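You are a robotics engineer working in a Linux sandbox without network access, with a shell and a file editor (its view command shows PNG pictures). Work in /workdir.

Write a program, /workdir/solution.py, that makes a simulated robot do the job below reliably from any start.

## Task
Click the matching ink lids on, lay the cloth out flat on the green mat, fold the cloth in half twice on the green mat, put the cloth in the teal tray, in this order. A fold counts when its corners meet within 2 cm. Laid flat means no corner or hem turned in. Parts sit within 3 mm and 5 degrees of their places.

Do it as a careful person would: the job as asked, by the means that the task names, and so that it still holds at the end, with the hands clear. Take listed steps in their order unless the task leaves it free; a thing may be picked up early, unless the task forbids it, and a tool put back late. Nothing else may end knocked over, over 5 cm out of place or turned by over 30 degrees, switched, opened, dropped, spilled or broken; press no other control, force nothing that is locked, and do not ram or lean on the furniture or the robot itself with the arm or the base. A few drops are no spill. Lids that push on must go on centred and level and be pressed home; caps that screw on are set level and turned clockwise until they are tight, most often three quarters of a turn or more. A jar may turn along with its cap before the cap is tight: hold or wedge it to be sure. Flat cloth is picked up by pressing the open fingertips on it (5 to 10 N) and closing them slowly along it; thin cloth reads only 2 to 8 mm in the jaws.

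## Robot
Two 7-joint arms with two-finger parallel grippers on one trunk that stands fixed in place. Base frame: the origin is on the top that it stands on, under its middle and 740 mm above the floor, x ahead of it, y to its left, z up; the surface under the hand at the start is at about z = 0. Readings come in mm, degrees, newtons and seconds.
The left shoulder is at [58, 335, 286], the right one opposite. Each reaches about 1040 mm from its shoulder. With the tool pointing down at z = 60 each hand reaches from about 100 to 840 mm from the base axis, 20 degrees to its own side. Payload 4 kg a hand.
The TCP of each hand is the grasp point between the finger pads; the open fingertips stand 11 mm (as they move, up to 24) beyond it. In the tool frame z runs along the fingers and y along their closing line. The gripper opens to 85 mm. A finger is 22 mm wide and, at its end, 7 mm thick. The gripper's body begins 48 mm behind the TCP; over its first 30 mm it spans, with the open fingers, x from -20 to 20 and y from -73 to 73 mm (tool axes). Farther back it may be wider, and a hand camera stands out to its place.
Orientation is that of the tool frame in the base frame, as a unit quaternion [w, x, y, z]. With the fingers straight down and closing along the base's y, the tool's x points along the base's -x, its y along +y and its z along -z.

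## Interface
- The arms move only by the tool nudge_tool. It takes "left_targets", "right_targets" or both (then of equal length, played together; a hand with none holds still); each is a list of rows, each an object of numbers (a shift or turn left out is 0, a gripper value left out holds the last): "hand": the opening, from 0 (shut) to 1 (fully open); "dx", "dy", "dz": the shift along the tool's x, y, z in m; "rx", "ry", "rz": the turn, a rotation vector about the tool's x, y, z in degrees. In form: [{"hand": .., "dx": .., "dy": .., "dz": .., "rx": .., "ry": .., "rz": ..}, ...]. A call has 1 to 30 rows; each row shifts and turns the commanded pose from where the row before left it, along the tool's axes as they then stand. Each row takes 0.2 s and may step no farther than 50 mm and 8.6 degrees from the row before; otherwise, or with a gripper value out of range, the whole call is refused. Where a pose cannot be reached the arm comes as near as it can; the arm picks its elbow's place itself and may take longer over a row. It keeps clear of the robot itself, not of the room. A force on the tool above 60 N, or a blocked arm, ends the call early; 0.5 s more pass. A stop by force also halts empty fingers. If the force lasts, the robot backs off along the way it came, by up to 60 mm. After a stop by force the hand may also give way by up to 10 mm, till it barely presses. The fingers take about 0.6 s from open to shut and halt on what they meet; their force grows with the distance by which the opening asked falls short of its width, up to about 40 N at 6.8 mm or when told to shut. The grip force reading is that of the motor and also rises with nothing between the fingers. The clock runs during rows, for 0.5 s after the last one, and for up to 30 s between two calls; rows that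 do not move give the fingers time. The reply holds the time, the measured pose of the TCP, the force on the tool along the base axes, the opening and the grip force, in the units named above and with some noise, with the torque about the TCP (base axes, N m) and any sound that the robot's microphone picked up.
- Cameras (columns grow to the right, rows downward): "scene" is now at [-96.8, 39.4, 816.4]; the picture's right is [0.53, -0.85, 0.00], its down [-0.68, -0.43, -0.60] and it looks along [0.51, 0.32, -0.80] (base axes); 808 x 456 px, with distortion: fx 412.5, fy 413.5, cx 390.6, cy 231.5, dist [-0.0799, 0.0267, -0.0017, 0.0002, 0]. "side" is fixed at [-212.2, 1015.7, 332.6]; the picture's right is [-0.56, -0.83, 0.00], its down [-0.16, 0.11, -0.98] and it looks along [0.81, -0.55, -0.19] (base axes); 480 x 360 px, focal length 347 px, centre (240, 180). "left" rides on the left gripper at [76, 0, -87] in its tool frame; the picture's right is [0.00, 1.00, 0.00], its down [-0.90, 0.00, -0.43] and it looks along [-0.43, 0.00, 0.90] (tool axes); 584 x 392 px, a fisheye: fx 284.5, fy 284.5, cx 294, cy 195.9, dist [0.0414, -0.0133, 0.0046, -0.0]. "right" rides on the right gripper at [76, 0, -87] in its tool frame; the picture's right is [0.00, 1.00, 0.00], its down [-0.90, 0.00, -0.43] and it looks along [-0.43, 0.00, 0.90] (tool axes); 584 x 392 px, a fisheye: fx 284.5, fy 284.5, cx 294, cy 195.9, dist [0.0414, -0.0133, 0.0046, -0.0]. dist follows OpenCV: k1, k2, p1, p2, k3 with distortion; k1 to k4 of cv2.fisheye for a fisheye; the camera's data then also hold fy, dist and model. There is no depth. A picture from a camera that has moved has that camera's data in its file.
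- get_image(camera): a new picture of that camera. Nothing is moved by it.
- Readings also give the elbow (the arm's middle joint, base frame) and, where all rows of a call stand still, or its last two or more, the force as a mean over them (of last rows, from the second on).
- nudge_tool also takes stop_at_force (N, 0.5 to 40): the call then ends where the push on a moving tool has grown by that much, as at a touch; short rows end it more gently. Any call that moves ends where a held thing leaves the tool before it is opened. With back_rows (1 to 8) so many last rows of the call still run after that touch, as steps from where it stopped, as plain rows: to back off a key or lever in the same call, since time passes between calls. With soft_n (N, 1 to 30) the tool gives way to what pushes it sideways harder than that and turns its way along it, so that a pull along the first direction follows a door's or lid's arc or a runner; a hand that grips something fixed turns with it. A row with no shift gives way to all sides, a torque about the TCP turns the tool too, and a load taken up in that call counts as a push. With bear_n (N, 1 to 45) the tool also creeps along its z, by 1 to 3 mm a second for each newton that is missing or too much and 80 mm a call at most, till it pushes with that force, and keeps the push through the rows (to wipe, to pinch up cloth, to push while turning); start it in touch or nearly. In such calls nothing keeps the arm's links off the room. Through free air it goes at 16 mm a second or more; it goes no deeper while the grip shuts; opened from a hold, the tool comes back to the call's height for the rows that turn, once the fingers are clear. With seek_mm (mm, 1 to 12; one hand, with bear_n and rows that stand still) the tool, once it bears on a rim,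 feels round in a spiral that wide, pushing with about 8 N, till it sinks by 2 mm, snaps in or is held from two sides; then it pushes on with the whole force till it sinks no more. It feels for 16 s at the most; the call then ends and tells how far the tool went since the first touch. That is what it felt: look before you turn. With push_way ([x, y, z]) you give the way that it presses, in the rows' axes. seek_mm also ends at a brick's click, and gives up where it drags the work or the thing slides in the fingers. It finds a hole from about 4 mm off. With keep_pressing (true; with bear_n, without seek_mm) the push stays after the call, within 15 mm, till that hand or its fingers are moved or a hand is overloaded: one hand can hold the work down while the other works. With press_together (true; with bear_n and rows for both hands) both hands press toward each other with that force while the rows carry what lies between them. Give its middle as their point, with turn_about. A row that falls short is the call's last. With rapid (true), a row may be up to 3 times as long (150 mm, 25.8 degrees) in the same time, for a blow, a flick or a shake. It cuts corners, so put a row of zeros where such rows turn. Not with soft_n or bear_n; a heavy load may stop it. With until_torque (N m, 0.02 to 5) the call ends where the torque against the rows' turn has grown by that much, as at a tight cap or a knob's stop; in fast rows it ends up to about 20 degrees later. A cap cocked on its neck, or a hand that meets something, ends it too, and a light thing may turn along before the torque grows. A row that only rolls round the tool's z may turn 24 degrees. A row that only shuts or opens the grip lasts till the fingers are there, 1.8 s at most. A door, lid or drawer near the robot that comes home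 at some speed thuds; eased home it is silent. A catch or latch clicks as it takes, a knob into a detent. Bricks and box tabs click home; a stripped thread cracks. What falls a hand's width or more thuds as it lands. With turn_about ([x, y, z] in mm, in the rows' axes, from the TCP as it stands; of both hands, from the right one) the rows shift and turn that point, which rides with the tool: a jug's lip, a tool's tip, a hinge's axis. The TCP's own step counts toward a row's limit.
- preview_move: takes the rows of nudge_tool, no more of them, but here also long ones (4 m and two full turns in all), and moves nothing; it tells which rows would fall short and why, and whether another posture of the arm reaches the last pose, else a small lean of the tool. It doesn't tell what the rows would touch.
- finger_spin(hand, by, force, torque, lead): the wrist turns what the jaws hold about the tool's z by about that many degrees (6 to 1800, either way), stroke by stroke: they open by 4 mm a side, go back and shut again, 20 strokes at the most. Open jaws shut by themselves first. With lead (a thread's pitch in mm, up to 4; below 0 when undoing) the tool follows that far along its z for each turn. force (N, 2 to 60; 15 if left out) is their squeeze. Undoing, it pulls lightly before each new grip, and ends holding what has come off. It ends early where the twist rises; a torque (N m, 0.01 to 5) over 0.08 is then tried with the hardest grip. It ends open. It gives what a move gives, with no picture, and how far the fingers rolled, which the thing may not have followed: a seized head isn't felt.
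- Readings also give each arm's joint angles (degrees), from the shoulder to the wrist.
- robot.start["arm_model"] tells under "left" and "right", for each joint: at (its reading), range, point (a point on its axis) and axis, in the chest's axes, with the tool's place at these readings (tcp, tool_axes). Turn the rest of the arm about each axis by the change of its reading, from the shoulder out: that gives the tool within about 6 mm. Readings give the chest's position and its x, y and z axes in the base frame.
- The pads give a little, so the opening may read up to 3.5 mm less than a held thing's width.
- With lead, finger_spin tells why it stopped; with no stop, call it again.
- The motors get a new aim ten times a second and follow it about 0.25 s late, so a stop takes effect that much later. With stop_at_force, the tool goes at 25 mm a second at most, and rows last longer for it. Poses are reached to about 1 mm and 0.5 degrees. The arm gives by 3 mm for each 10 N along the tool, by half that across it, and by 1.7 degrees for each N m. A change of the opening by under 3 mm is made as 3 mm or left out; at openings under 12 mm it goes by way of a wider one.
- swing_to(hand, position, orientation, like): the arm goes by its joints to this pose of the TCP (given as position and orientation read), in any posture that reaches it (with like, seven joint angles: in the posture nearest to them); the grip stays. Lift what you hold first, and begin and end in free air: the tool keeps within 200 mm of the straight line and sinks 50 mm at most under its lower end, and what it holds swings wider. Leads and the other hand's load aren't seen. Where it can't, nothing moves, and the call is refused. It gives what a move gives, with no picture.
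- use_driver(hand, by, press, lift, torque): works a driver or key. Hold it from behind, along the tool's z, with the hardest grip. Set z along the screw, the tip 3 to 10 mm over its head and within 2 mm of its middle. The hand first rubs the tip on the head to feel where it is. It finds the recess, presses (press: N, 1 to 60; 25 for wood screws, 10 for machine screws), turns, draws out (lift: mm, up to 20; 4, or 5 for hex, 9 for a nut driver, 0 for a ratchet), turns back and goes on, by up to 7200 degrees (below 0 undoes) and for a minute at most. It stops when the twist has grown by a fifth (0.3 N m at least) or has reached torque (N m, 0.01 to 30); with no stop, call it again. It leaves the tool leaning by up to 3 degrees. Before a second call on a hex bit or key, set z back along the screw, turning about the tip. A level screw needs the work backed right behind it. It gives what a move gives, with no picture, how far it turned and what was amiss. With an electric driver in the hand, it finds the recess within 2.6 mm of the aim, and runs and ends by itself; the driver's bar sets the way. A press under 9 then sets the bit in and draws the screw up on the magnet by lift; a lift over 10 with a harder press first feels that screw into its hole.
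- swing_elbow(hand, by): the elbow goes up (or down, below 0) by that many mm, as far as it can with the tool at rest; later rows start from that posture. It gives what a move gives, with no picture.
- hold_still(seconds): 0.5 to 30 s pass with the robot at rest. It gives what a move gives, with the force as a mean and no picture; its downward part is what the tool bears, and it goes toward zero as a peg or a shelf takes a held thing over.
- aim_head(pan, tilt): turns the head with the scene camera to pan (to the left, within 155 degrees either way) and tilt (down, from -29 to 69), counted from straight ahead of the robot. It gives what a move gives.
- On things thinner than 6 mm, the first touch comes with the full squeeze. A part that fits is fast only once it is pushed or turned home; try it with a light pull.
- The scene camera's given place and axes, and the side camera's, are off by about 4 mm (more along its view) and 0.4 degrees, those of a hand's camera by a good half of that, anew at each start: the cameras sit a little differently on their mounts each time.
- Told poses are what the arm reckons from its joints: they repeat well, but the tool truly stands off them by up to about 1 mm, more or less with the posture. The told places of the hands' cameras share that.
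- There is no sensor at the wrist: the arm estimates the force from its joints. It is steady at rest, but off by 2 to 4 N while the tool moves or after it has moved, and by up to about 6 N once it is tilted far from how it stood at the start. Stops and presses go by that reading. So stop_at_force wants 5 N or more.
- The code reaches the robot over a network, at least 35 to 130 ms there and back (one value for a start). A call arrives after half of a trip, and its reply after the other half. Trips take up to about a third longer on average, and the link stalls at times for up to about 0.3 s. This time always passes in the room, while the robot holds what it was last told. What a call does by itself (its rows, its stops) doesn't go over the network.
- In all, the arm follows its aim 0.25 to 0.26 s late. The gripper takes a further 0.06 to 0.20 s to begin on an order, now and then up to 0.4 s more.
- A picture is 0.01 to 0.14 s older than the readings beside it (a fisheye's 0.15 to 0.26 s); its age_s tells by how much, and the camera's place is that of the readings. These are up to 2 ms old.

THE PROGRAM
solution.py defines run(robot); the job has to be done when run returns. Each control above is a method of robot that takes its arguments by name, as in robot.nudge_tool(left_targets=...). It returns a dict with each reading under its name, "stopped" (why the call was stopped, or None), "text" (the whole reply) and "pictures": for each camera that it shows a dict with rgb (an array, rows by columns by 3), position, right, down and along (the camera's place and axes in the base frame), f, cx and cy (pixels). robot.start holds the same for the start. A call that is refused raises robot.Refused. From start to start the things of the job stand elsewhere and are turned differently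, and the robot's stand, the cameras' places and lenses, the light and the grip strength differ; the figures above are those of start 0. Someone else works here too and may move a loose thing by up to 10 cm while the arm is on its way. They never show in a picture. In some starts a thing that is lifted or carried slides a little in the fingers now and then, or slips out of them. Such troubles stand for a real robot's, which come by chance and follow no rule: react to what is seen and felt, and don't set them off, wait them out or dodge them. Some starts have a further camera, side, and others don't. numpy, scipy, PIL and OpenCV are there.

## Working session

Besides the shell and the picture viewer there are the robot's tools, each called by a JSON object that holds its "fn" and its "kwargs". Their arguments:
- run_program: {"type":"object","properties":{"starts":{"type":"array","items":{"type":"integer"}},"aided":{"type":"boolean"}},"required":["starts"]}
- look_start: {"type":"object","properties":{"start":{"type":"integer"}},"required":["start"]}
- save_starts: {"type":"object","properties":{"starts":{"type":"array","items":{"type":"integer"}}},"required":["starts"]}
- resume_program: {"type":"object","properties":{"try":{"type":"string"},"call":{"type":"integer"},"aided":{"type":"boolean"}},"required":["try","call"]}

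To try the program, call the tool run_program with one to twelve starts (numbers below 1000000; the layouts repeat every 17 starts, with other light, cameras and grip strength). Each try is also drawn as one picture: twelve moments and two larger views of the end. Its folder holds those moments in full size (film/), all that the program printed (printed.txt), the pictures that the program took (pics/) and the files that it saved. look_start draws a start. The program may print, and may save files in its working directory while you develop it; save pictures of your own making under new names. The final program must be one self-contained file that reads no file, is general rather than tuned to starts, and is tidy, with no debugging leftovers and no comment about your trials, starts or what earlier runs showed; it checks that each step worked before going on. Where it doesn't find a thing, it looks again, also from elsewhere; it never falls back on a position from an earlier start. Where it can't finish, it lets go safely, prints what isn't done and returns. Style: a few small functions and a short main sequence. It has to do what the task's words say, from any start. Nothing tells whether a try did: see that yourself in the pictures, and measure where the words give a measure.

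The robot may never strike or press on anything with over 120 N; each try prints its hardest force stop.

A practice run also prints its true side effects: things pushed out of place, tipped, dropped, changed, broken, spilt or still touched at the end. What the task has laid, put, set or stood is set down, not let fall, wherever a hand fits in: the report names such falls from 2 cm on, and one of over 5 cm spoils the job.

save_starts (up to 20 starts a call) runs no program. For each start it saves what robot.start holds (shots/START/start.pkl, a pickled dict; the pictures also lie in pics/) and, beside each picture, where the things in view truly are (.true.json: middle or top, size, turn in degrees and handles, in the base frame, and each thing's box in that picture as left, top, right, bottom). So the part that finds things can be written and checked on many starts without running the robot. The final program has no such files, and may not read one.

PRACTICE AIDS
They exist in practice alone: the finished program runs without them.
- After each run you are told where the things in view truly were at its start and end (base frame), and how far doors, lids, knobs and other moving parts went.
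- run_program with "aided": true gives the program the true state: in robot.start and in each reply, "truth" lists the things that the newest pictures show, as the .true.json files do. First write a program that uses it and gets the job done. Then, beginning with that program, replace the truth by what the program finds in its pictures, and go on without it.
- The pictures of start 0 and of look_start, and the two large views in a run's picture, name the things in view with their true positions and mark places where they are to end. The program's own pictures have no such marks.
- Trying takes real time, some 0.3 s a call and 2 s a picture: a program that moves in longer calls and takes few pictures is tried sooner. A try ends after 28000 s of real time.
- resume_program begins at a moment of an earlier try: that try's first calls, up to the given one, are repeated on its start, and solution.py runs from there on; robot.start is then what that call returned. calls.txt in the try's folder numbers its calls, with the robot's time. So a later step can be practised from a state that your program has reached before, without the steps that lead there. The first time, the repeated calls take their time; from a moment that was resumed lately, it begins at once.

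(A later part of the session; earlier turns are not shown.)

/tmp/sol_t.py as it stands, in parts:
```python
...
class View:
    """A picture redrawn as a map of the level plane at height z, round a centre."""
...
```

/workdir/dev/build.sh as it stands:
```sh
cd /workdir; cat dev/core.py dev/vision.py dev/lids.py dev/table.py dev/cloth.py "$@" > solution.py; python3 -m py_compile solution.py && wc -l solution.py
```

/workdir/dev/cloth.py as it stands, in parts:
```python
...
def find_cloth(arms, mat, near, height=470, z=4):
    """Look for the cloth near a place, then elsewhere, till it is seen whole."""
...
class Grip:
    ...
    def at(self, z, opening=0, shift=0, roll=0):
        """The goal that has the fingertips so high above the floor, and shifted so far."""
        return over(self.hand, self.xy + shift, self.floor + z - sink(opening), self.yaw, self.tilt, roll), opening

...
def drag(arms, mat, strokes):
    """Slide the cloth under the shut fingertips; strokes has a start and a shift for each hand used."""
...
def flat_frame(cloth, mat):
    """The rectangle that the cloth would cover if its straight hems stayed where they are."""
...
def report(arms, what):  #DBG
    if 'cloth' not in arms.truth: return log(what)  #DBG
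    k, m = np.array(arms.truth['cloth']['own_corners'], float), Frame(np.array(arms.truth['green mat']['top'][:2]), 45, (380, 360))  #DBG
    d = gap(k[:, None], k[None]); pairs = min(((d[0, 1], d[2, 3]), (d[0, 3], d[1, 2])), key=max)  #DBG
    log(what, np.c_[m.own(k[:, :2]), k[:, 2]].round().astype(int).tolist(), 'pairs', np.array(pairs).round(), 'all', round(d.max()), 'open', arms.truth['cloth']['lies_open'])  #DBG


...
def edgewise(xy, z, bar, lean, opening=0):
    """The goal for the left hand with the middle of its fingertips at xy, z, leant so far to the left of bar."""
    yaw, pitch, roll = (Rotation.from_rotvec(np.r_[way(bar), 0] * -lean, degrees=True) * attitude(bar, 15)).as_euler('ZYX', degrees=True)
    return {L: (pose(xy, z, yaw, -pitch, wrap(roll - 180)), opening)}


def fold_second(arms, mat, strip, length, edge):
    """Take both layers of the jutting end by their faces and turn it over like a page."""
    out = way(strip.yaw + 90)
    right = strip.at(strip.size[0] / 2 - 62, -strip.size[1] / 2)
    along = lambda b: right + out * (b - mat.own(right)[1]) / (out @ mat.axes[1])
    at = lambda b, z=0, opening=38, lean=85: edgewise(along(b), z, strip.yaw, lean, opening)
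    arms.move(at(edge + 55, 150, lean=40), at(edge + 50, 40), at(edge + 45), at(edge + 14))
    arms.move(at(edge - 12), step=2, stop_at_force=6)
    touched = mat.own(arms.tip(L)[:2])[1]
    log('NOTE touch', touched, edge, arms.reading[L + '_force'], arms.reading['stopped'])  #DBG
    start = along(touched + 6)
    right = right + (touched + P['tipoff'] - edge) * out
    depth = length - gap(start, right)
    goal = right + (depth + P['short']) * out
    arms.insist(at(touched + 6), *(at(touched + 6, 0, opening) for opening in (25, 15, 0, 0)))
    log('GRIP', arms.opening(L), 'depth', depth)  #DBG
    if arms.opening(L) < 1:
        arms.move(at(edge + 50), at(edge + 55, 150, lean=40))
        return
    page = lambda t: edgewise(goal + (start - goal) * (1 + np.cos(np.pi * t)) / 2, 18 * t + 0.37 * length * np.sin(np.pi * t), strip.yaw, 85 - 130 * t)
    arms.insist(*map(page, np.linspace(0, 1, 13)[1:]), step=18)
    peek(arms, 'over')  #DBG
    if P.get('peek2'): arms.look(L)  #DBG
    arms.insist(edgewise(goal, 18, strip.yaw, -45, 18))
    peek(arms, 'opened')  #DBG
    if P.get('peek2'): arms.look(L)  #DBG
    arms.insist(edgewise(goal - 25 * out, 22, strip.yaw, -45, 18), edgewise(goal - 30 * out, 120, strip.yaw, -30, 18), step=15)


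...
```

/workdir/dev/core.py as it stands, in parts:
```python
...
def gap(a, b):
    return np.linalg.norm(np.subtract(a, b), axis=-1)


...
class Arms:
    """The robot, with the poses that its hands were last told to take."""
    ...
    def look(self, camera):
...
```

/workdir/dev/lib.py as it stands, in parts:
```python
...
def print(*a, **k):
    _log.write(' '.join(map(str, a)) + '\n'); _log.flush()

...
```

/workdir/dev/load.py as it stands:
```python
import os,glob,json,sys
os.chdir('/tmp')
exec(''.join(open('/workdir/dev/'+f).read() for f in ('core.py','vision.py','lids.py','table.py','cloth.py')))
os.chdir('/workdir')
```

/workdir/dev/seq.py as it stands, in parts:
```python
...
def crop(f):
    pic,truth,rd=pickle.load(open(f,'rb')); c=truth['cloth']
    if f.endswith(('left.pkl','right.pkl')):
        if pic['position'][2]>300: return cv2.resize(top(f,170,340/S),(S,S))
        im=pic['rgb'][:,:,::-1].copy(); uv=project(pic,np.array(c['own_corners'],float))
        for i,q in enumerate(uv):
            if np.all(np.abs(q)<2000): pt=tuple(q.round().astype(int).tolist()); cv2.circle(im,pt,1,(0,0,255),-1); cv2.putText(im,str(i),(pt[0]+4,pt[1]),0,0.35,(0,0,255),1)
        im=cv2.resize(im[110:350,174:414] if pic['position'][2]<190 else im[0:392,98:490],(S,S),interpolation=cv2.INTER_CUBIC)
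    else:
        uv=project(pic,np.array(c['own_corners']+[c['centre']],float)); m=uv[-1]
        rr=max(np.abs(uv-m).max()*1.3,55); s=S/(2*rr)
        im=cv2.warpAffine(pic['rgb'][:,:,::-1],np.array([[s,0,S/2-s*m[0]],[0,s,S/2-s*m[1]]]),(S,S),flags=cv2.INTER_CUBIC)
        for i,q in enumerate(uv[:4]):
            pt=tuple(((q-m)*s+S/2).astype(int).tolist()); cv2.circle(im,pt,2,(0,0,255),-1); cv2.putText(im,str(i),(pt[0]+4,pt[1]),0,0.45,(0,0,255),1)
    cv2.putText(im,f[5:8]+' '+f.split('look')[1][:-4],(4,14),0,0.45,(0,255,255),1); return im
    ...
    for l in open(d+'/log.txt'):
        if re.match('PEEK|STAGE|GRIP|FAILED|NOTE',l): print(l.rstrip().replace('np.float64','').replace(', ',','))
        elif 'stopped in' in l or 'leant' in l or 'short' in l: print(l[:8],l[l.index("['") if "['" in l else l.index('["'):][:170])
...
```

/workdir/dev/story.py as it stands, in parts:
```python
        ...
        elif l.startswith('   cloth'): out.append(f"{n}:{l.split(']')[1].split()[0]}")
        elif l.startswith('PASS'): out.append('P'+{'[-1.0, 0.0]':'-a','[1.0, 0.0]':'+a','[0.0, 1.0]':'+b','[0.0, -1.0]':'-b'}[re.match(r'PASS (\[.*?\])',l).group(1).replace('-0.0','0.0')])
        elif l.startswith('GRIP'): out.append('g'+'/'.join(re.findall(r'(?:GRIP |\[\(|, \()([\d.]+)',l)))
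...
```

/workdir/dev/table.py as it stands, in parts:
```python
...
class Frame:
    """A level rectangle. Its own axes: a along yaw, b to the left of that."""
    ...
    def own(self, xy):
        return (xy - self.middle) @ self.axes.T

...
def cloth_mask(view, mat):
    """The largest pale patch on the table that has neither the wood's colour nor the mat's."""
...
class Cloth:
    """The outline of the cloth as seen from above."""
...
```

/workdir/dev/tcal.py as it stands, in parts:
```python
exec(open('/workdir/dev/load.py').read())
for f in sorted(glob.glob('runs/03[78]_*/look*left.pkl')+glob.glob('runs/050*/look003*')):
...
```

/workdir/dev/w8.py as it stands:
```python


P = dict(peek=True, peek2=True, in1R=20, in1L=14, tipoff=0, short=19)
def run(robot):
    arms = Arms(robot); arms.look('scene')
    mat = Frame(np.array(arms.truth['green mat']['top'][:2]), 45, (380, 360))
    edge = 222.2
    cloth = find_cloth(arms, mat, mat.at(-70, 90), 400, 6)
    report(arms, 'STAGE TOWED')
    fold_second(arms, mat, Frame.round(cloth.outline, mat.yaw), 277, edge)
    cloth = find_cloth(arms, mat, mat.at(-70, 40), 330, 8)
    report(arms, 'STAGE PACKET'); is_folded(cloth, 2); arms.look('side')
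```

View /tmp/b.png

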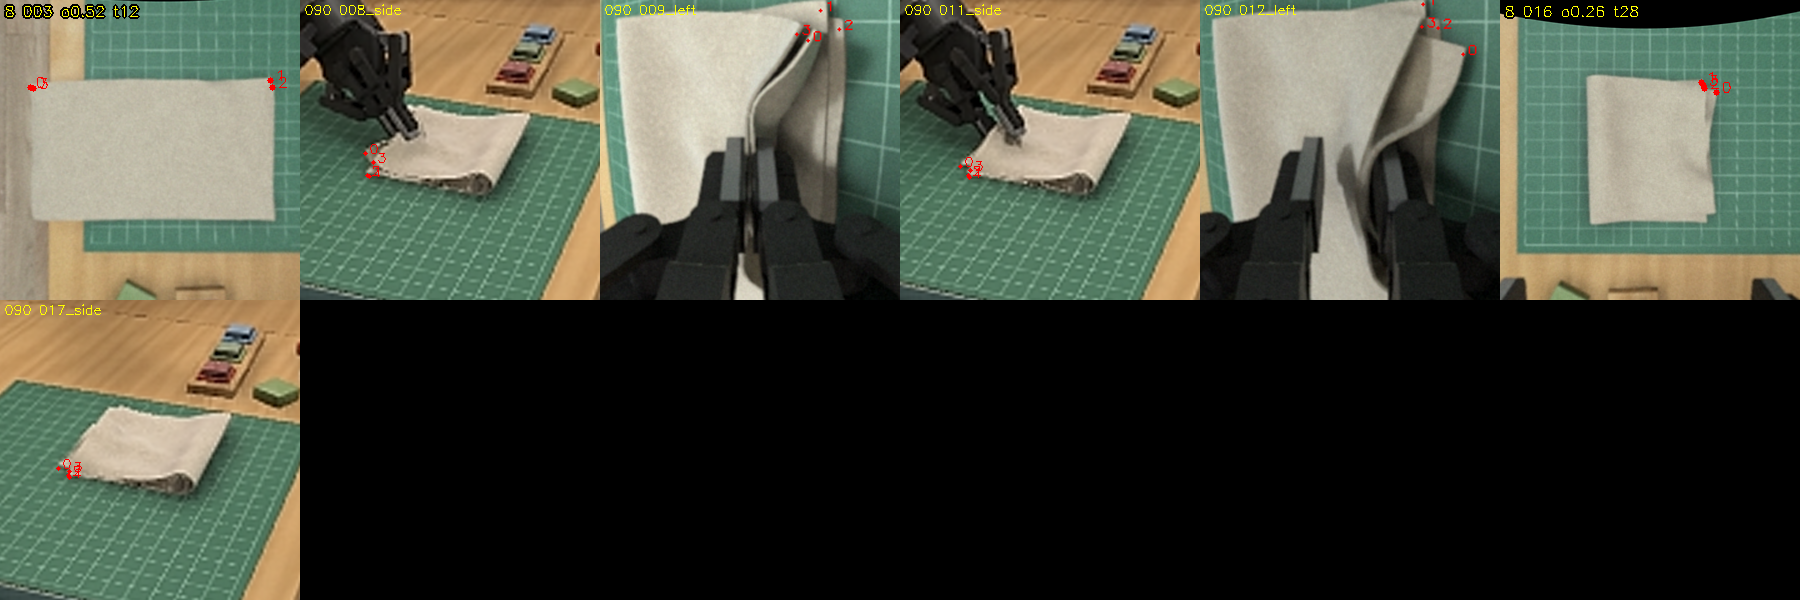

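```bash
cd /workdir; python3 - <<'E'
s=open('dev/cloth.py').read()
s=s.replace("strip.size[0] / 2 - 62,","strip.size[0] / 2 - P['grip2'],")
s=s.replace("18 * t + 0.37 * length * np.sin(np.pi * t), strip.yaw, 85 - 130 * t)","P['z2'] * t + P['apex'] * length * np.sin(np.pi * t), strip.yaw, 85 - (85 + P['lean2']) * t)")
s=s.replace("edgewise(goal, 18, strip.yaw, -45, 18)","edgewise(goal, P['z2'], strip.yaw, -P['lean2'], 18)")
s=s.replace("edgewise(goal - 25 * out, 22, strip.yaw, -45, 18)","edgewise(goal - 25 * out, 22, strip.yaw, -P['lean2'], 18)")
open('dev/cloth.py','w').write(s)
E
sed -i "s/short=19/short=19, grip2=36, z2=15, lean2=50, apex=0.37/" dev/w8.py; bash dev/build.sh dev/w8.py
```

```text
1135 solution.py
```

{"fn": "resume_program", "kwargs": {"try": "088_start8", "call": 77, "aided": true}}

```text
start 8: the program ran to its end; ended at 196 s after 17 calls; force stops 0; side effects: none; picture: runs/091_start8/film.png
truly, at the start (base frame, mm): ink pad block middle [417.0, 302.0, 13.0], turned -133.0 degrees; red ink pad lid middle [298.0, 323.0, 8.0], turned 101.0 degrees; green ink pad lid middle [417.0, 412.0, 8.0], turned 107.0 degrees; blue ink pad lid middle [339.0, 392.0, 8.0], turned -154.0 degrees; cloth middle [592.0, 162.0, 18.0], its own corners [[632.0, 98.0, 1.0], [537.0, 74.0, 1.0], [471.0, 209.0, 1.0], [685.0, 295.0, 20.0]], 32% lying open; green mat top [677.0, 500.0, 2.0], turned -135.0 degrees; cloth tray top [893.0, 745.0, 4.0], turned -135.0 degrees
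truly, at the end (base frame, mm): ink pad block middle [417.0, 302.0, 13.0], turned -133.0 degrees; red ink pad lid middle [298.0, 323.0, 8.0], turned 101.0 degrees; green ink pad lid middle [417.0, 412.0, 8.0], turned 107.0 degrees; blue ink pad lid middle [339.0, 392.0, 8.0], turned -154.0 degrees; cloth middle [608.0, 469.0, 7.0], its own corners [[709.0, 465.0, 6.0], [704.0, 472.0, 4.0], [701.0, 476.0, 3.0], [704.0, 478.0, 8.0]], 26% lying open; green mat top [677.0, 500.0, 2.0], turned -135.0 degrees; cloth tray top [893.0, 745.0, 4.0], turned -135.0 degrees
```

```bash
cd /workdir; python3 dev/seq.py 257 091 | grep -v "stopped in"; grep VERDICT runs/091*/log.txt
```

```text
STAGE TOWED [[2,244,-6],[7,-30,9],[0,-34,5],[1,240,-6]] pairs [4.0,9.0] all 278 open 0.5

   resync left [-6.6, 6.9, 0.1, 0.1, 0.1, 0.2]
GRIP 2.3 depth 12.6
   resync left [-0.2, -1.3, 3.2, -0.0, 0.4, -0.1]
PEEK over [[-1,-13,35],[7,-30,6],[0,-34,3],[-3,-13,35]] pairs [2.0,9.0] all 38 open 0.3
PEEK opened [[-1,-35,26],[7,-30,9],[0,-34,4],[5,-25,23]] pairs [12.0,10.0] all 22 open 0.3
STAGE PACKET [[-2,-47,6],[-1,-39,4],[0,-34,3],[4,-35,8]] pairs [9.0,6.0] all 14 open 0.3
VERDICT 2 [137.9, 145.5, 145.0, 162.3] [0.4, -10.5, 7.5, 6.3] 7.9 3.6 27.0
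```

View /tmp/a.png

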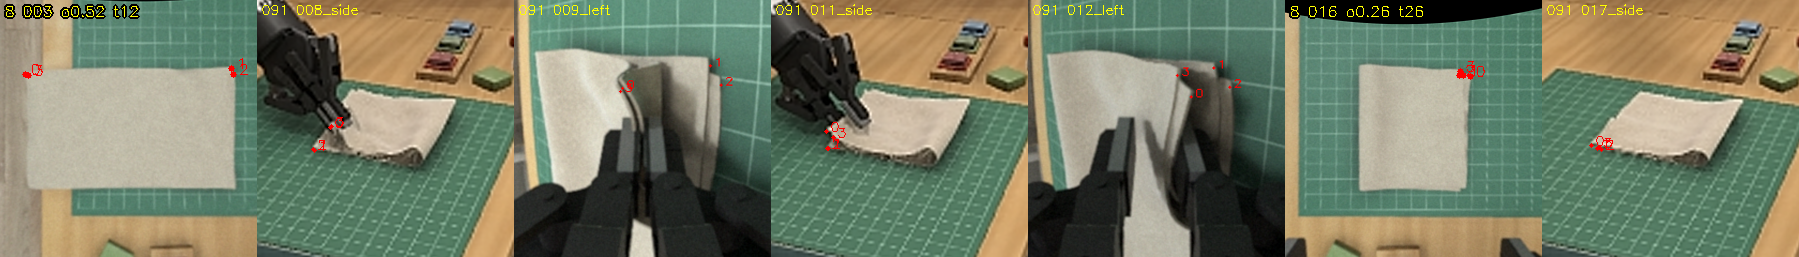

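```bash
cd /workdir; python3 dev/story.py 082 | cut -c1-420 | grep -v "^    \(STRIP\|PACKET\|TRAY\|FLAT\)" | grep -v "^start.* $"; python3 dev/stage.py 082 150 'PASS' 'STAGE FLAT|FAILED' 0,1,2,3,4,6 200 1
```

```text
    12:27 P-a g4.4/0.0 19:32 21:32 P-a g3.7/2.2 SLIP 36:66 P-b g2.2/8.5 50:75 56:81 62:91 68:94 78:102 80:101 86:102 
    12:33 P-a g4.4/5.5 26:77 P+b g2.3/3.9 40:80 46:95 56:98 P-b g5.5/7.6 71:91 77:101 
    12:21 P-a g6.1/4.1 37:37 P-a g11.9/4.4 SLIP 52:56 P-b KNOCK@54 58:6 60:56 P+a g4.1/0.0 67:56 P-b g5.1/4.8 82:86 89:101 
    12:31 P-a g11.6/5.6 SLIP 27:55 P+b g7.1/8.3 42:72 48:80 59:82 65:89 75:83 81:85 P-b g3.2/4.8 95:83 101:90 111:89 117:93 127:96 137:94 P+b g4.8/7.1 151:90 157:98 163:100 P-b g2.4/8.3 177:89 183:100 189:99 195:99 P+b g5.6/6.5 209:97 219:99 FAILED the cloth does not lie flat
    12:25 P-a g5.3/5.3 26:68 P+b g4.8/2.4 40:86 46:97 52:101 
    12:32 P-a g7.3/3.3 SLIP 21:41 P-a g8.2/2.6 SLIP 30:43 P-b g41.2/41.2 38:28 40:43 P-b g41.2/41.2 48:28 51:43 P-a g5.6/6.3 SLIP 67:67 P-b g3.6/2.6 82:73 89:89 99:89 FAILED the cloth does not lie flat
    12:31 P-a g3.3/5.5 26:76 P+b g5.2/6.3 41:81 47:102 53:100 59:102 61:101 67:104 73:101 79:103 81:103 P+a g7.8/4.8 95:55 P+b g5.2/5.9 110:87 121:93 123:94 133:95 135:95 141:95 P+a g2.2/6.7 155:41 P+a KNOCK@157 161:41 FAILED the cloth does not lie flat
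    12:21 P-a g6.4/8.0 26:42 P+b g4.8/2.8 40:74 46:86 56:84 62:84 72:87 78:91 88:95 P-b g2.4/5.2 102:89 108:102 
    12:32 P-a g7.0/4.3 SLIP 27:47 P+b g3.5/3.5 42:86 48:94 54:96 64:99 66:100 P-b g2.0/2.7 80:92 86:103 88:103 P+b g3.5/4.3 102:91 108:98 114:101 116:101 122:102 124:102 130:100 136:100 P-b g2.0/4.3 150:94 156:103 
    12:21 P-a g6.3/3.6 SLIP 38:45 P+b g8.4/2.4 SLIP 52:55 P-b g4.8/3.6 66:56 P+b g4.5/5.1 81:77 87:87 97:85 103:95 109:91 115:93 P-b g2.4/6.3 129:94 135:103 141:105 
    12:21 P-a g6.5/10.9 SLIP 38:42 P+b g12.1/10.0 52:85 58:94 64:92 74:89 76:89 82:95 93:99 99:101 P-b g4.4/6.8 114:89 120:101 
    12:26 P-a g7.2/8.8 26:77 P+a g5.9/5.2 SLIP 35:72 P+b SLIP g2.0/4.3 50:86 56:96 66:98 P+a g5.6/4.3 SLIP 77:88 87:98 93:99 99:101 105:100 P+b g6.8/7.9 119:91 125:101 131:101 137:101 P-b g8.5/11.2 151:88 157:102 
```

View /tmp/a.png

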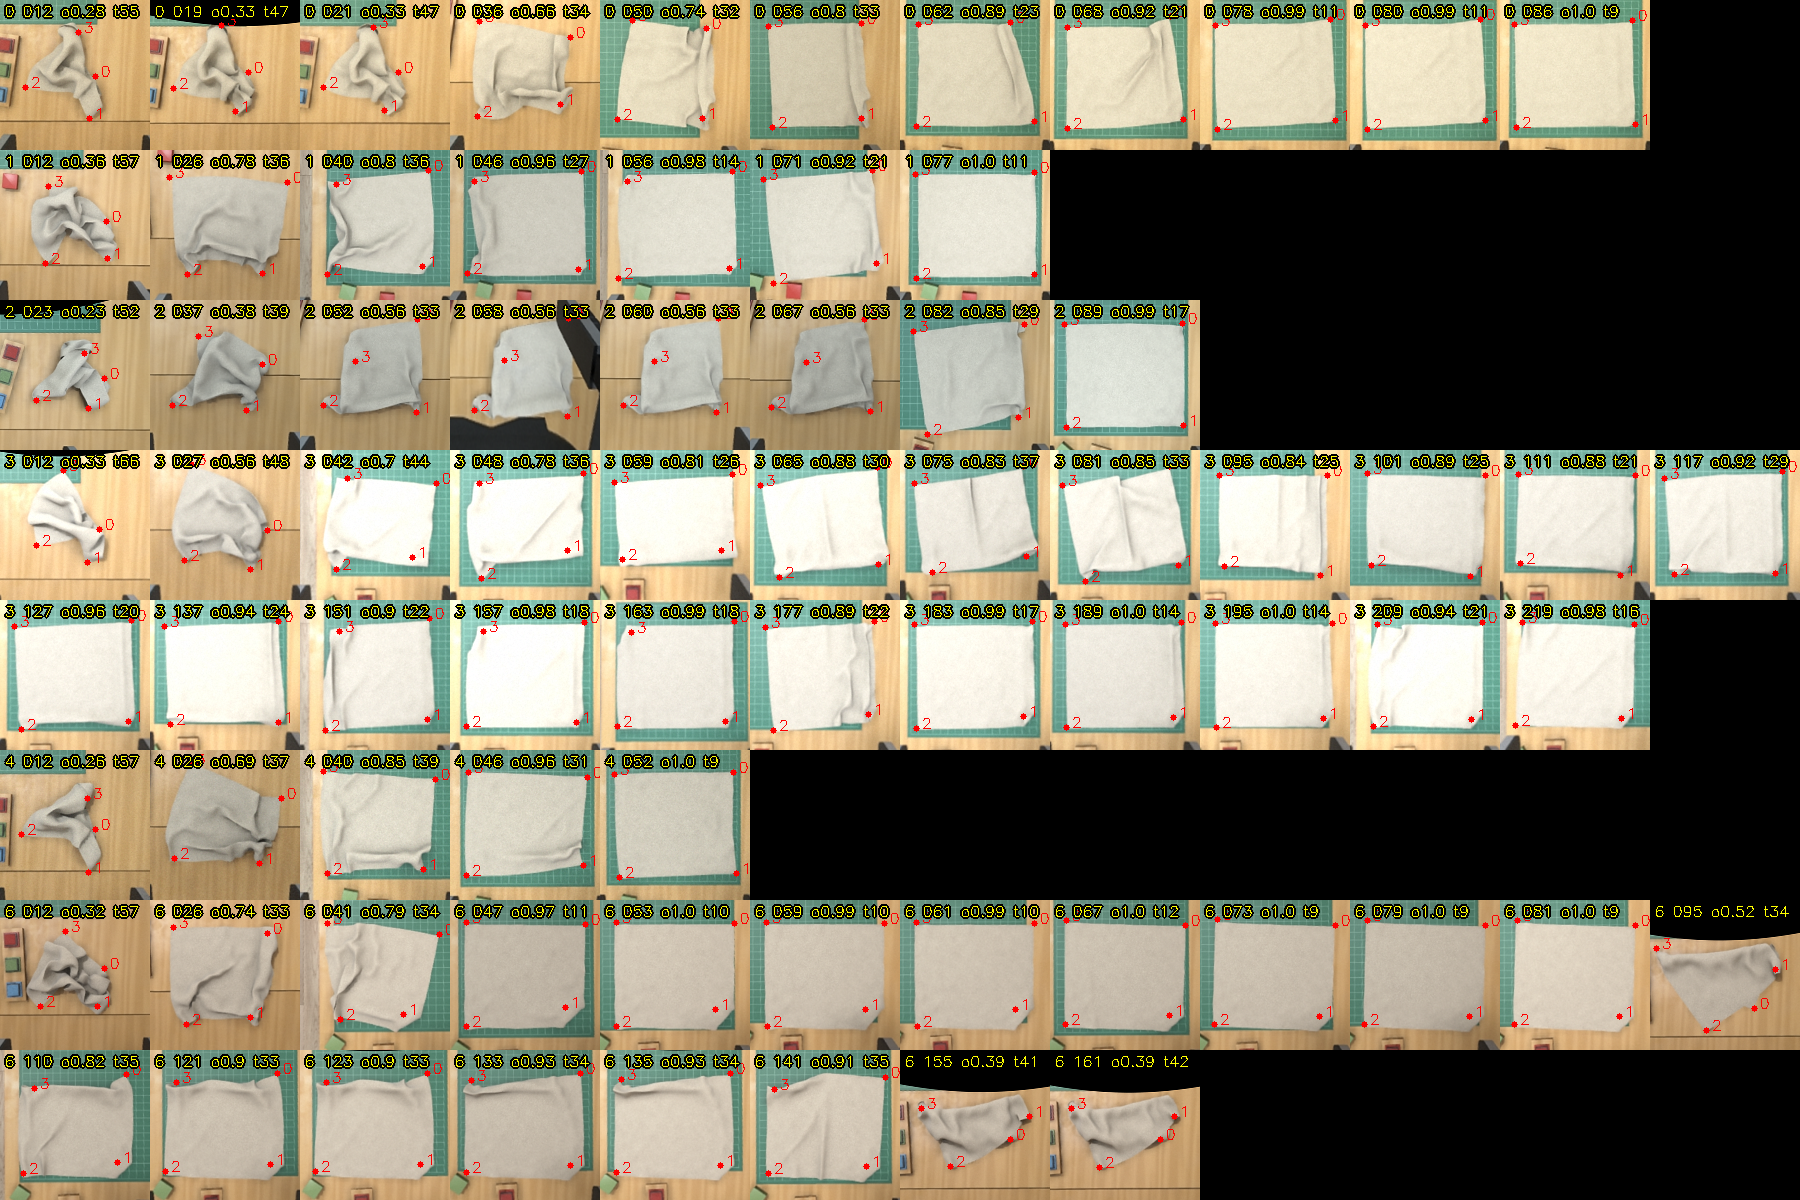

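```bash
cd /workdir; cat > /tmp/t.py <<'E'
exec(open('/workdir/dev/load.py').read())
import pickle,glob,re,sys,io,contextlib
log=lambda *a:None
for d in sorted(glob.glob('runs/082_*'),key=lambda d:int(d.split('start')[1])):
    out=[]
    for l in open(d+'/log.txt'):
        if l.startswith('STAGE FLAT'): break
        if l.startswith('PASS'): out.append('| P'+{'[-1.0, 0.0]':'-a','[1.0, 0.0]':'+a','[0.0, 1.0]':'+b','[0.0, -1.0]':'-b'}[re.match(r'PASS (\[.*?\])',l).group(1).replace('-0.0','0.0')])
        m=re.match(r'\[(\d+)\] picture left',l)
        if m and out:
            pic,truth,rd=pickle.load(open(f'{d}/look{int(m.group(1)):03d}_left.pkl','rb'))
            c=truth['cloth']
            if c['lies_open']<0.85: continue
            mat=Frame(np.array(truth['green mat']['top'][:2]),45,(380,360))
            view=View(pic,np.array(c['centre'][:2]),300,4,1.5); cl=Cloth(view,cloth_mask(view,mat))
            k=np.array(c['own_corners'],float)
            ins=[cv2.pointPolygonTest(np.float32(cl.outline),tuple(map(float,q[:2])),True) for q in k]
            s=''.join(f"{i}{'u' if k[i,2]<3.5 else 'T'}{ins[i]:.0f}," for i in range(4) if ins[i]>9)
            out.append(f"{m.group(1)}:{s or '-'}")
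    print(d[9:],' '.join(out))
E
python3 /tmp/t.py
```

```text
start0 | P-a | P-a | P-b 62:- 68:- 78:- 80:- 86:-
start1 | P-a | P+b 46:3u10, 56:3u13, | P-b 71:- 77:-
start2 | P-a | P-a | P-b | P+a | P-b 82:- 89:-
start3 | P-a | P+b 65:- 81:- | P-b 101:- 111:- 117:1T11, 127:1T10, 137:- | P+b 151:1T12,3u11, 157:1T12,3u17, 163:1T12,3u19, | P-b 177:1T13, 183:1T19, 189:1T16, 195:1T14, | P+b 209:1T17, 219:1T18,
start4 | P-a | P+b 40:- 46:- 52:-
start5 | P-a | P-a | P-b | P-b | P-a | P-b 89:1T26,2T27, 99:1T27,2T21,
start6 | P-a | P+b 47:1T30, 53:1u34, 59:1u34, 61:1u33, 67:1u24, 73:1u22, 79:1u24, 81:1u25, | P+a | P+b 121:1u24, 123:1u24, 133:1u22, 135:1u22, 141:1u23, | P+a | P+a
start7 | P-a | P+b 46:1u17, 72:1u18, 78:- 88:- | P-b 102:1u13, 108:-
start8 | P-a | P+b 48:- 54:- 64:- 66:- | P-b 80:- 86:- 88:- | P+b 102:- 108:- 114:- 116:- 122:- 124:- 130:- 136:- | P-b 150:- 156:-
start9 | P-a | P+b | P-b | P+b 103:2u23, 109:2T25, 115:2u26, | P-b 129:- 135:- 141:-
start10 | P-a | P+b 58:- 64:- 74:- 76:- 82:- 93:- 99:- | P-b 114:- 120:-Traceback (most recent call last):
  File "/tmp/t.py", line 15, in <module>
    view=View(pic,np.array(c['centre'][:2]),300,4,1.5); cl=Cloth(view,cloth_mask(view,mat))
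                                                           ~~~~~^^^^^^^^^^^^^^^^^^^^^^^^^^^
  File "<string>", line 593, in __init__
AttributeError: 'NoneType' object has no attribute 'astype'
```

```bash
cd /workdir; python3 - <<'E'
import sys,pickle,cv2,numpy as np
sys.path.insert(0,'dev'); from top import top
ims=[]
for s,n,i in ((3,163,1),(3,163,3),(3,189,1),(3,219,1),(6,47,1),(6,59,1),(6,81,1),(1,56,3),(7,72,1),(7,102,1),(9,115,2),(5,99,1)):
    f=f'runs/082_start{s}/look{n:03d}_left.pkl'; t=pickle.load(open(f,'rb'))[1]['cloth']; q=np.array(t['own_corners'][i],float)
    im=top(f,45,0.3,q[:2]); cv2.putText(im,f'z={q[2]}',(5,290),0,0.6,(0,0,255),1); ims.append(im[:300,:300])
cv2.imwrite('/tmp/a.png',np.vstack([np.hstack(ims[:6]),np.hstack(ims[6:])]))
E
sed -n '160,165p' runs/082_start3/calls.txt; grep -n "^\[16[23]\]" runs/082_start3/log.txt | cut -c1-150
```

```text
160 325.9 s nudge_tool
161 326.9 s nudge_tool
162 329.3 s nudge_tool
163 329.3 s get_image
164 334.1 s nudge_tool
165 335.8 s nudge_tool
252:[162] t=329.3 l n=9 p=[595.4, 488.4, 370.5, 44.9, 10.1, 0.1] F=[1.1, -0.5, -0.6] w=85.2 gf=0.0 r n=9 p=[330.6, -200.8, 246.1, 20.0, -0.2, -0.2] F=
253:[163] picture left [[827.0, 527.0, 9.0], [626.0, 358.0, 15.0], [414.0, 548.0, 6.0], [617.0, 701.0, 3.0]] 1.0 18.0
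```

View /tmp/a.png

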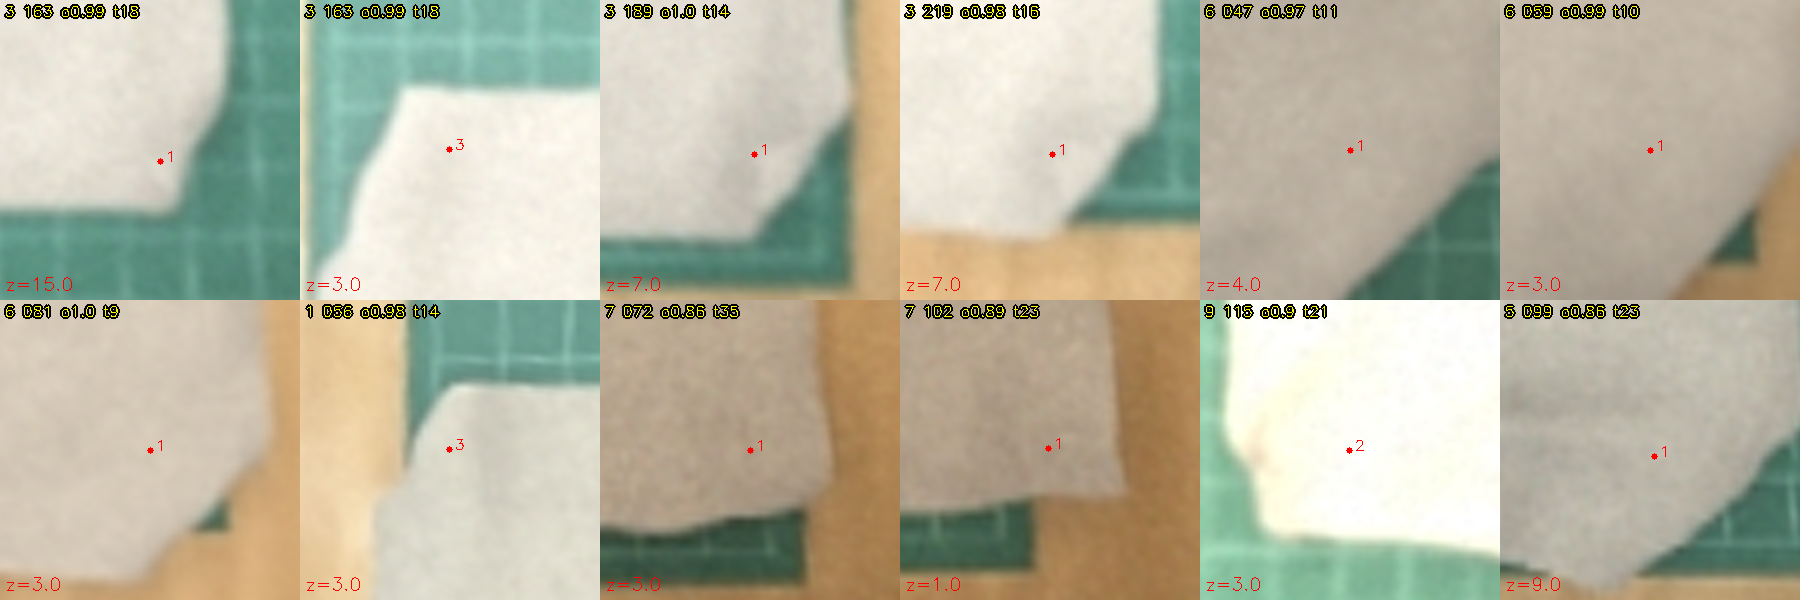

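```bash
cd /workdir; cat > dev/w9.py <<'E'


P = dict(peek=True)
def slide(arms, mat, cloth, frame, side, b):
    """Slide the cloth by two places on one side till that side is at b."""
    shift = (b - mat.own(frame.at(0, side * frame.size[1] / 2))[1]) * mat.axes[1]
    strokes = {}
    for hand, end in ((R, -1), (L, 1)):
        ideal = frame.at(*frame.size / 2 * (end, side))
        tucked = gap(cloth.outline, ideal).min() > 9
        strokes[hand] = (frame.at(*(frame.size / 2 - (65 if tucked else 25, 28)) * (end, side)), shift)
    drag(arms, mat, strokes)

def run(robot):
    arms = Arms(robot); arms.look('scene')
    mat = Frame(np.array(arms.truth['green mat']['top'][:2]), 45, (380, 360))
    for side, b in ((-1, -235), (1, 232), (-1, -160)):
        cloth = find_cloth(arms, mat, mat.middle)
        report(arms, 'STAGE')
        slide(arms, mat, cloth, flat_frame(cloth, mat), side, b)
    cloth = find_cloth(arms, mat, mat.middle)
    report(arms, 'STAGE')
E
bash dev/build.sh dev/w9.py
```

```text
1145 solution.py
```

{"fn": "resume_program", "kwargs": {"try": "082_start3", "call": 162, "aided": true}}

```text
start 3: the program ran to its end; ended at 377 s after 21 calls; force stops 0; side effects: none; picture: runs/092_start3/film.png
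truly, at the start (base frame, mm): ink pad block middle [356.0, 371.0, 13.0], turned -134.0 degrees; red ink pad lid middle [211.0, 338.0, 8.0], turned -61.0 degrees; green ink pad lid middle [330.0, 474.0, 8.0], turned -105.0 degrees; blue ink pad lid middle [279.0, 420.0, 8.0], turned 149.0 degrees; cloth middle [541.0, 203.0, 19.0], its own corners [[579.0, 148.0, 1.0], [493.0, 109.0, 1.0], [429.0, 236.0, 1.0], [623.0, 327.0, 4.0]], 33% lying open; green mat top [641.0, 535.0, 2.0], turned -135.0 degrees; cloth tray top [822.0, 819.0, 4.0], turned -135.0 degrees
truly, at the end (base frame, mm): ink pad block middle [356.0, 371.0, 13.0], turned -134.0 degrees; red ink pad lid middle [211.0, 338.0, 8.0], turned -61.0 degrees; green ink pad lid middle [357.0, 479.0, 8.0], turned -100.0 degrees; blue ink pad lid middle [279.0, 420.0, 8.0], turned 149.0 degrees; cloth middle [641.0, 533.0, 4.0], its own corners [[849.0, 542.0, 11.0], [669.0, 355.0, 15.0], [432.0, 522.0, 3.0], [602.0, 739.0, 3.0]], 100% lying open; green mat top [641.0, 535.0, 2.0], turned -135.0 degrees; cloth tray top [822.0, 819.0, 4.0], turned -135.0 degrees
```

{"fn": "resume_program", "kwargs": {"try": "082_start6", "call": 58, "aided": true}}

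```text
start 6: the program ran to its end; ended at 185 s after 29 calls; force stops 0; side effects: none; picture: runs/093_start6/film.png
truly, at the start (base frame, mm): ink pad block middle [422.0, 308.0, 13.0], turned -132.0 degrees; red ink pad lid middle [294.0, 296.0, 8.0], turned -1.0 degrees; green ink pad lid middle [398.0, 469.0, 8.0], turned -170.0 degrees; blue ink pad lid middle [345.0, 378.0, 8.0], turned -127.0 degrees; cloth middle [510.0, 174.0, 19.0], its own corners [[578.0, 130.0, 1.0], [493.0, 73.0, 1.0], [384.0, 180.0, 1.0], [574.0, 274.0, 2.0]], 32% lying open; green mat top [677.0, 500.0, 2.0], turned -135.0 degrees; cloth tray top [897.0, 734.0, 4.0], turned -132.0 degrees
truly, at the end (base frame, mm): ink pad block middle [422.0, 308.0, 13.0], turned -132.0 degrees; red ink pad lid middle [294.0, 296.0, 8.0], turned -1.0 degrees; green ink pad lid middle [377.0, 474.0, 8.0], turned -151.0 degrees; blue ink pad lid middle [345.0, 378.0, 8.0], turned -127.0 degrees; cloth middle [632.0, 453.0, 4.0], its own corners [[843.0, 441.0, 3.0], [651.0, 253.0, 9.0], [422.0, 465.0, 4.0], [617.0, 663.0, 8.0]], 100% lying open; green mat top [677.0, 500.0, 2.0], turned -135.0 degrees; cloth tray top [897.0, 734.0, 4.0], turned -132.0 degrees
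```

```bash
cd /workdir; sed -i 's/top(f,170,340\/S)/top(f,200,400\/S)/' dev/seq.py; python3 dev/seq.py 300 092 093 | grep -v "stopped in"
```

```text
STAGE [[126,-137,9],[-136,-115,15],[-151,170,6],[100,134,3]] pairs [263.0,254.0] all 414 open 1.0
STAGE [[126,-233,6],[-136,-212,13],[-153,74,6],[101,63,3]] pairs [263.0,255.0] all 415 open 1.0
STAGE [[152,-76,9],[-109,-81,15],[-158,202,3],[98,193,9]] pairs [261.0,257.0] all 417 open 1.0
STAGE [[152,-142,11],[-107,-147,15],[-157,139,3],[117,172,3]] pairs [260.0,276.0] all 418 open 1.0
STAGE [[71,-198,1],[-159,-146,3],[-205,116,2],[72,116,8]] pairs [236.0,277.0] all 418 open 1.0
STAGE [[70,-243,1],[-161,-188,1],[-205,74,1],[71,74,9]] pairs [238.0,277.0] all 419 open 1.0
STAGE [[76,-91,3],[-197,-89,9],[-204,225,1],[70,227,6]] pairs [273.0,274.0] all 422 open 1.0
STAGE [[76,-159,3],[-193,-156,9],[-205,156,4],[73,158,8]] pairs [269.0,278.0] all 422 open 1.0
```

View /tmp/a.png

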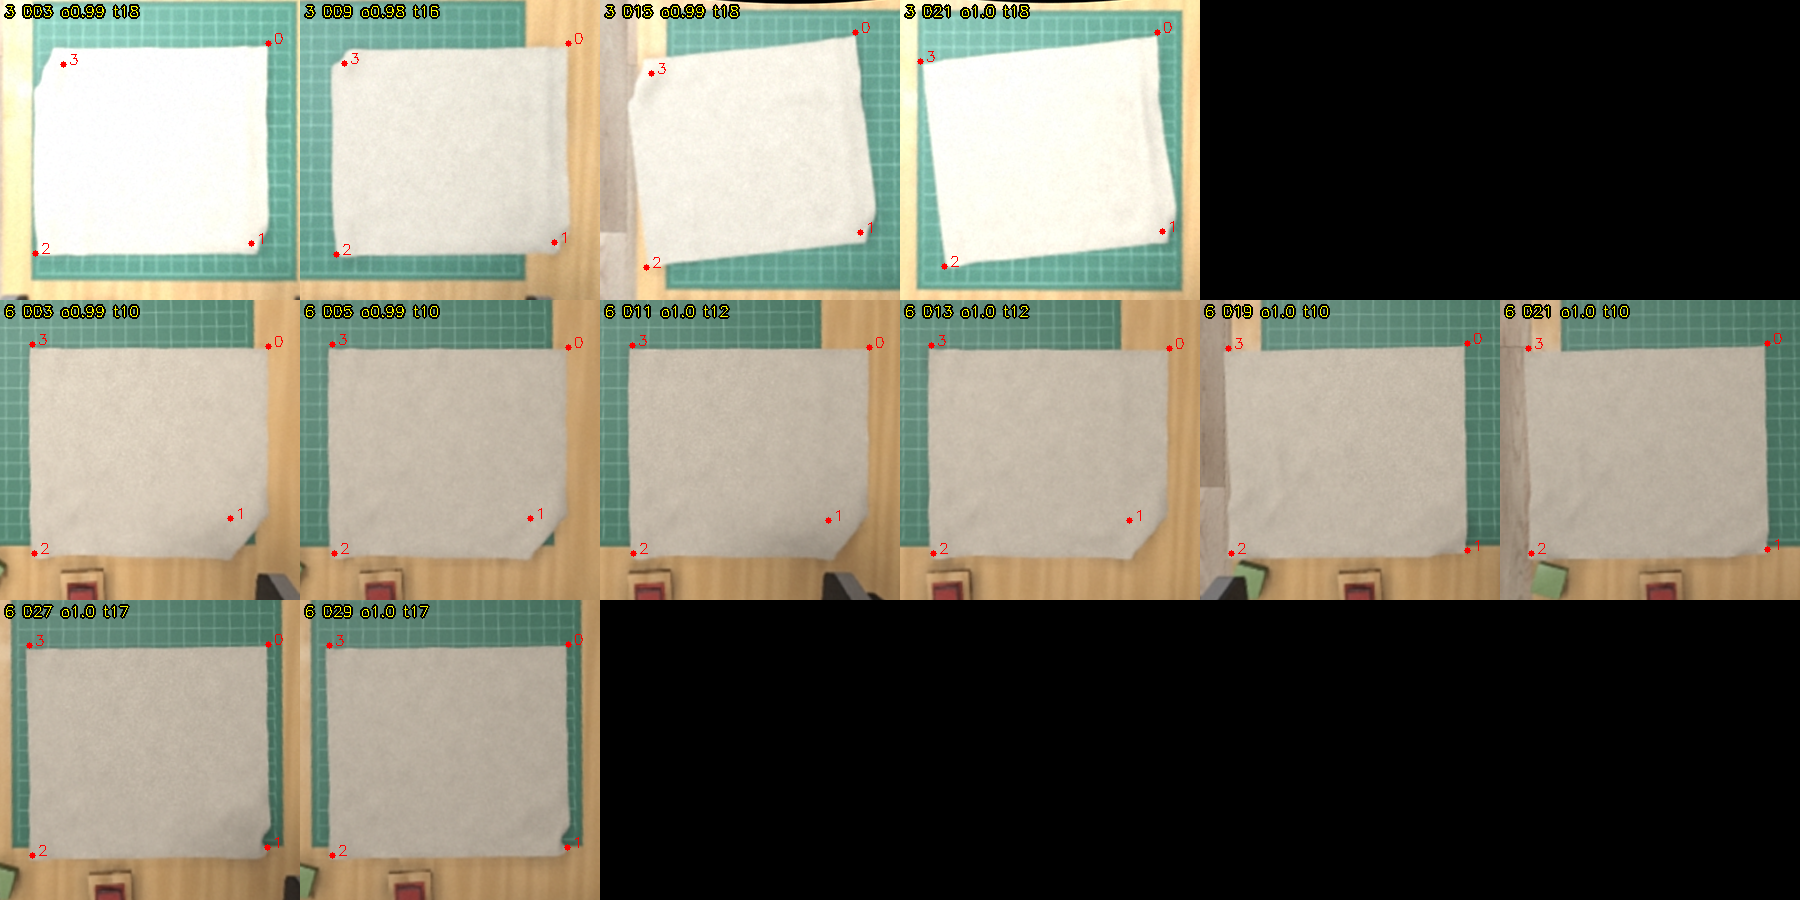

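```bash
cd /workdir; for s in 0 2 3 5 8 9 10 7; do echo "== $s"; awk '/^PASS/{n++} n>=1 && n<=2' runs/082_start$s/log.txt | grep -E "^PASS|GRIP|SPAN|left the tool|^   cloth" | head -9 | sed -E 's/p=\[([-0-9.]+), ([-0-9.]+), ([-0-9.]+),[^]]*\]/z=\3/g; s/gf=[0-9.]+//g; s/np.float64//g' | cut -c1-230; done
```

```text
== 0
PASS [-1.0, 0.0] [[-417.0, -159.0], [-346.0, -12.0]]
GRIP [(4.4, (0.0)), (0.0, (0.0))]
   cloth [-314.5, -95.5] 32 False [[-318.9, -183.8], [-191.7, -71.4], [-355.0, 15.6], [-427.1, -152.0]]
   cloth [-315.7, -97.9] 32 True [[-365.4, -201.6], [-185.1, -104.0], [-353.7, 15.8], [-428.0, -153.9]]
PASS [-1.0, 0.0] [[-407.0, -160.0], [-351.0, -22.0]]
GRIP [(3.7, (0.0)), (2.2, (0.0))]
SPAN 179.8
[33] t=65.5 r n=4 z=78.6 F=[-1.1, -0.4, 0.0] w=59.6  l n=4 z=78.2 F=[0.4, 1.5, 0.1] w=59.2  ['stopped in row 3 (left hand): the held thing left the tool; the commanded pose is now the measured one']
   cloth [-417.3, -133.4] 66 True [[-533.2, -243.2], [-333.8, -268.6], [-286.1, -30.0], [-536.4, -23.6]]
== 2
PASS [-1.0, 0.0] [[-373.0, -148.0], [-356.0, -12.0]]
GRIP [(6.1, (0.0)), (4.1, (0.0))]
SPAN 165.2
   cloth [-440.8, -180.7] 37 True [[-542.4, -255.5], [-402.2, -291.0], [-349.9, -112.6], [-527.4, -40.1]]
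PASS [-1.0, 0.0] [[-522.0, -247.0], [-517.0, -61.0]]
GRIP [(11.9, (0.0)), (4.4, (0.0))]
SPAN 230
[49] t=116.9 r n=4 z=79.2 F=[0.2, -0.8, 0.8] w=59.8  l n=4 z=79.1 F=[-1.5, -2.7, -0.8] w=60.5  ['stopped in row 3 (right hand): the held thing left the tool; the commanded pose is now the measured one']
   cloth [-424.4, -163.2] 56 True [[-534.9, -265.0], [-298.4, -263.0], [-321.4, -92.3], [-521.1, -12.5]]
== 3
PASS [-1.0, 0.0] [[-382.0, -205.0], [-340.0, -77.0]]
GRIP [(11.6, (0.0)), (5.6, (0.0))]
SPAN 174.6
[24] t=50.3 r n=4 z=102.1 F=[1.1, -1.6, 1.1] w=59.7  l n=4 z=101.0 F=[-1.3, -0.9, -0.1] w=62.7  ['stopped in row 4 (right hand): the held thing left the tool; the commanded pose is now the measured one']
   cloth [-416.6, -143.5] 55 True [[-549.1, -237.9], [-374.1, -251.7], [-279.7, -72.4], [-498.2, -36.4]]
PASS [0.0, 1.0] [[-300.0, -87.0], [-483.0, -57.0]]
GRIP [(7.1, (25.0)), (8.3, (15.0))]
SPAN 171.2
   cloth [-43.0, 48.1] 72 True [[-160.6, -79.4], [55.8, -98.5], [73.8, 163.5], [-162.7, 175.2]]
== 5
PASS [-1.0, 0.0] [[-407.0, -229.0], [-360.0, -74.0]]
GRIP [(7.3, (0.0)), (3.3, (0.0))]
[16] t=29.2 r n=4 z=147.0 F=[0.8, -0.1, -0.6] w=0.0  l n=4 z=146.5 F=[1.2, 2.7, -0.8] w=2.3  ['stopped in row 4 (right hand): the held thing left the tool; the commanded pose is now the measured one']
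   cloth [-315.5, -135.6] 41 True [[-390.0, -254.9], [-219.2, -168.9], [-263.8, -12.0], [-397.4, -69.2]]
PASS [-1.0, 0.0] [[-401.0, -212.0], [-375.0, -71.0]]
GRIP [(8.2, (0.0)), (2.6, (0.0))]
[25] t=52.2 r n=4 z=129.8 F=[0.4, 0.3, 0.1] w=0.0  l n=4 z=129.6 F=[2.0, 3.7, 0.1] w=2.6  ['stopped in row 4 (right hand): the held thing left the tool; the commanded pose is now the measured one']
   cloth [-319.9, -123.8] 43 True [[-345.5, -261.2], [-207.6, -144.5], [-312.6, 11.4], [-434.5, -182.7]]
== 8
PASS [-1.0, 0.0] [[-380.0, -211.0], [-337.0, -79.0]]
GRIP [(7.0, (0.0)), (4.3, (0.0))]
SPAN 155.5
[24] t=51.0 r n=4 z=71.3 F=[1.6, -1.2, 0.3] w=59.7  l n=4 z=69.6 F=[-0.3, 0.9, 0.7] w=60.5  ['stopped in row 3 (right hand): the held thing left the tool; the commanded pose is now the measured one']
   cloth [-424.4, -153.5] 47 True [[-532.1, -259.1], [-364.5, -227.3], [-327.4, -71.4], [-531.1, -69.2]]
PASS [0.0, 1.0] [[-346.0, -89.0], [-513.0, -87.0]]
GRIP [(3.5, (25.0)), (3.5, (15.0))]
SPAN 157.2
   cloth [-17.0, 46.3] 86 True [[-138.3, -99.6], [103.5, -88.9], [113.0, 185.8], [-146.8, 174.1]]
== 9
PASS [-1.0, 0.0] [[-373.0, -150.0], [-354.0, -15.0]]
GRIP [(6.3, (0.0)), (3.6, (0.0))]
SPAN 167.2
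[35] t=66.7 r n=4 z=72.3 F=[2.3, 0.8, -1.7] w=60.3  l n=4 z=72.8 F=[0.0, 0.3, 1.0] w=64.5  ['stopped in row 3 (right hand): the held thing left the tool; the commanded pose is now the measured one']
   cloth [-442.5, -145.9] 45 True [[-544.9, -259.1], [-396.4, -246.4], [-357.1, -22.6], [-525.8, -32.1]]
PASS [0.0, 1.0] [[-374.0, -42.0], [-507.0, -49.0]]
GRIP [(8.4, (25.0)), (2.4, (15.0))]
[44] t=90.0 r n=7 z=350.5 F=[0.9, -0.4, -2.2] w=0.0  l n=7 z=351.3 F=[-0.1, -1.7, 1.5] w=2.4  ['stopped in row 7 (right hand): the held thing left the tool; the commanded pose is now the measured one']
SPAN 197.3
== 10
PASS [-1.0, 0.0] [[-373.0, -152.0], [-356.0, -17.0]]
GRIP [(6.5, (0.0)), (10.9, (0.0))]
SPAN 178.6
[35] t=59.4 r n=4 z=93.4 F=[-0.9, 0.4, -1.0] w=58.5  l n=4 z=93.4 F=[1.5, -0.1, -1.3] w=70.0  ['stopped in row 3 (right hand): the held thing left the tool; the commanded pose is now the measured one']
   cloth [-440.1, -141.9] 42 True [[-541.7, -268.6], [-380.5, -205.0], [-320.0, -72.4], [-535.3, -33.2]]
PASS [0.0, 1.0] [[-341.0, -87.0], [-521.0, -54.0]]
GRIP [(12.1, (25.0)), (10.0, (15.0))]
SPAN 222.0
   cloth [-22.7, 46.5] 85 True [[-146.8, -86.8], [100.3, -98.5], [79.1, 196.4], [-164.9, 183.6]]
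== 7
PASS [-1.0, 0.0] [[-374.0, -150.0], [-356.0, -16.0]]
GRIP [(6.4, (0.0)), (8.0, (0.0))]
SPAN 163.7
   cloth [-430.8, -165.2] 42 True [[-538.8, -235.1], [-431.9, -287.5], [-314.3, -97.2], [-517.8, -62.3]]
PASS [0.0, 1.0] [[-335.0, -112.0], [-503.0, -83.0]]
GRIP [(4.8, (25.0)), (2.8, (15.0))]
SPAN 179.3
   cloth [-31.5, 45.3] 74 True [[-153.9, -94.6], [76.3, -94.7], [74.5, 194.9], [-173.8, 177.0]]
   cloth [-15.2, 8.2] 86 True [[-116.3, -138.4], [107.5, -151.1], [96.2, 160.8], [-160.5, 149.3]]
```

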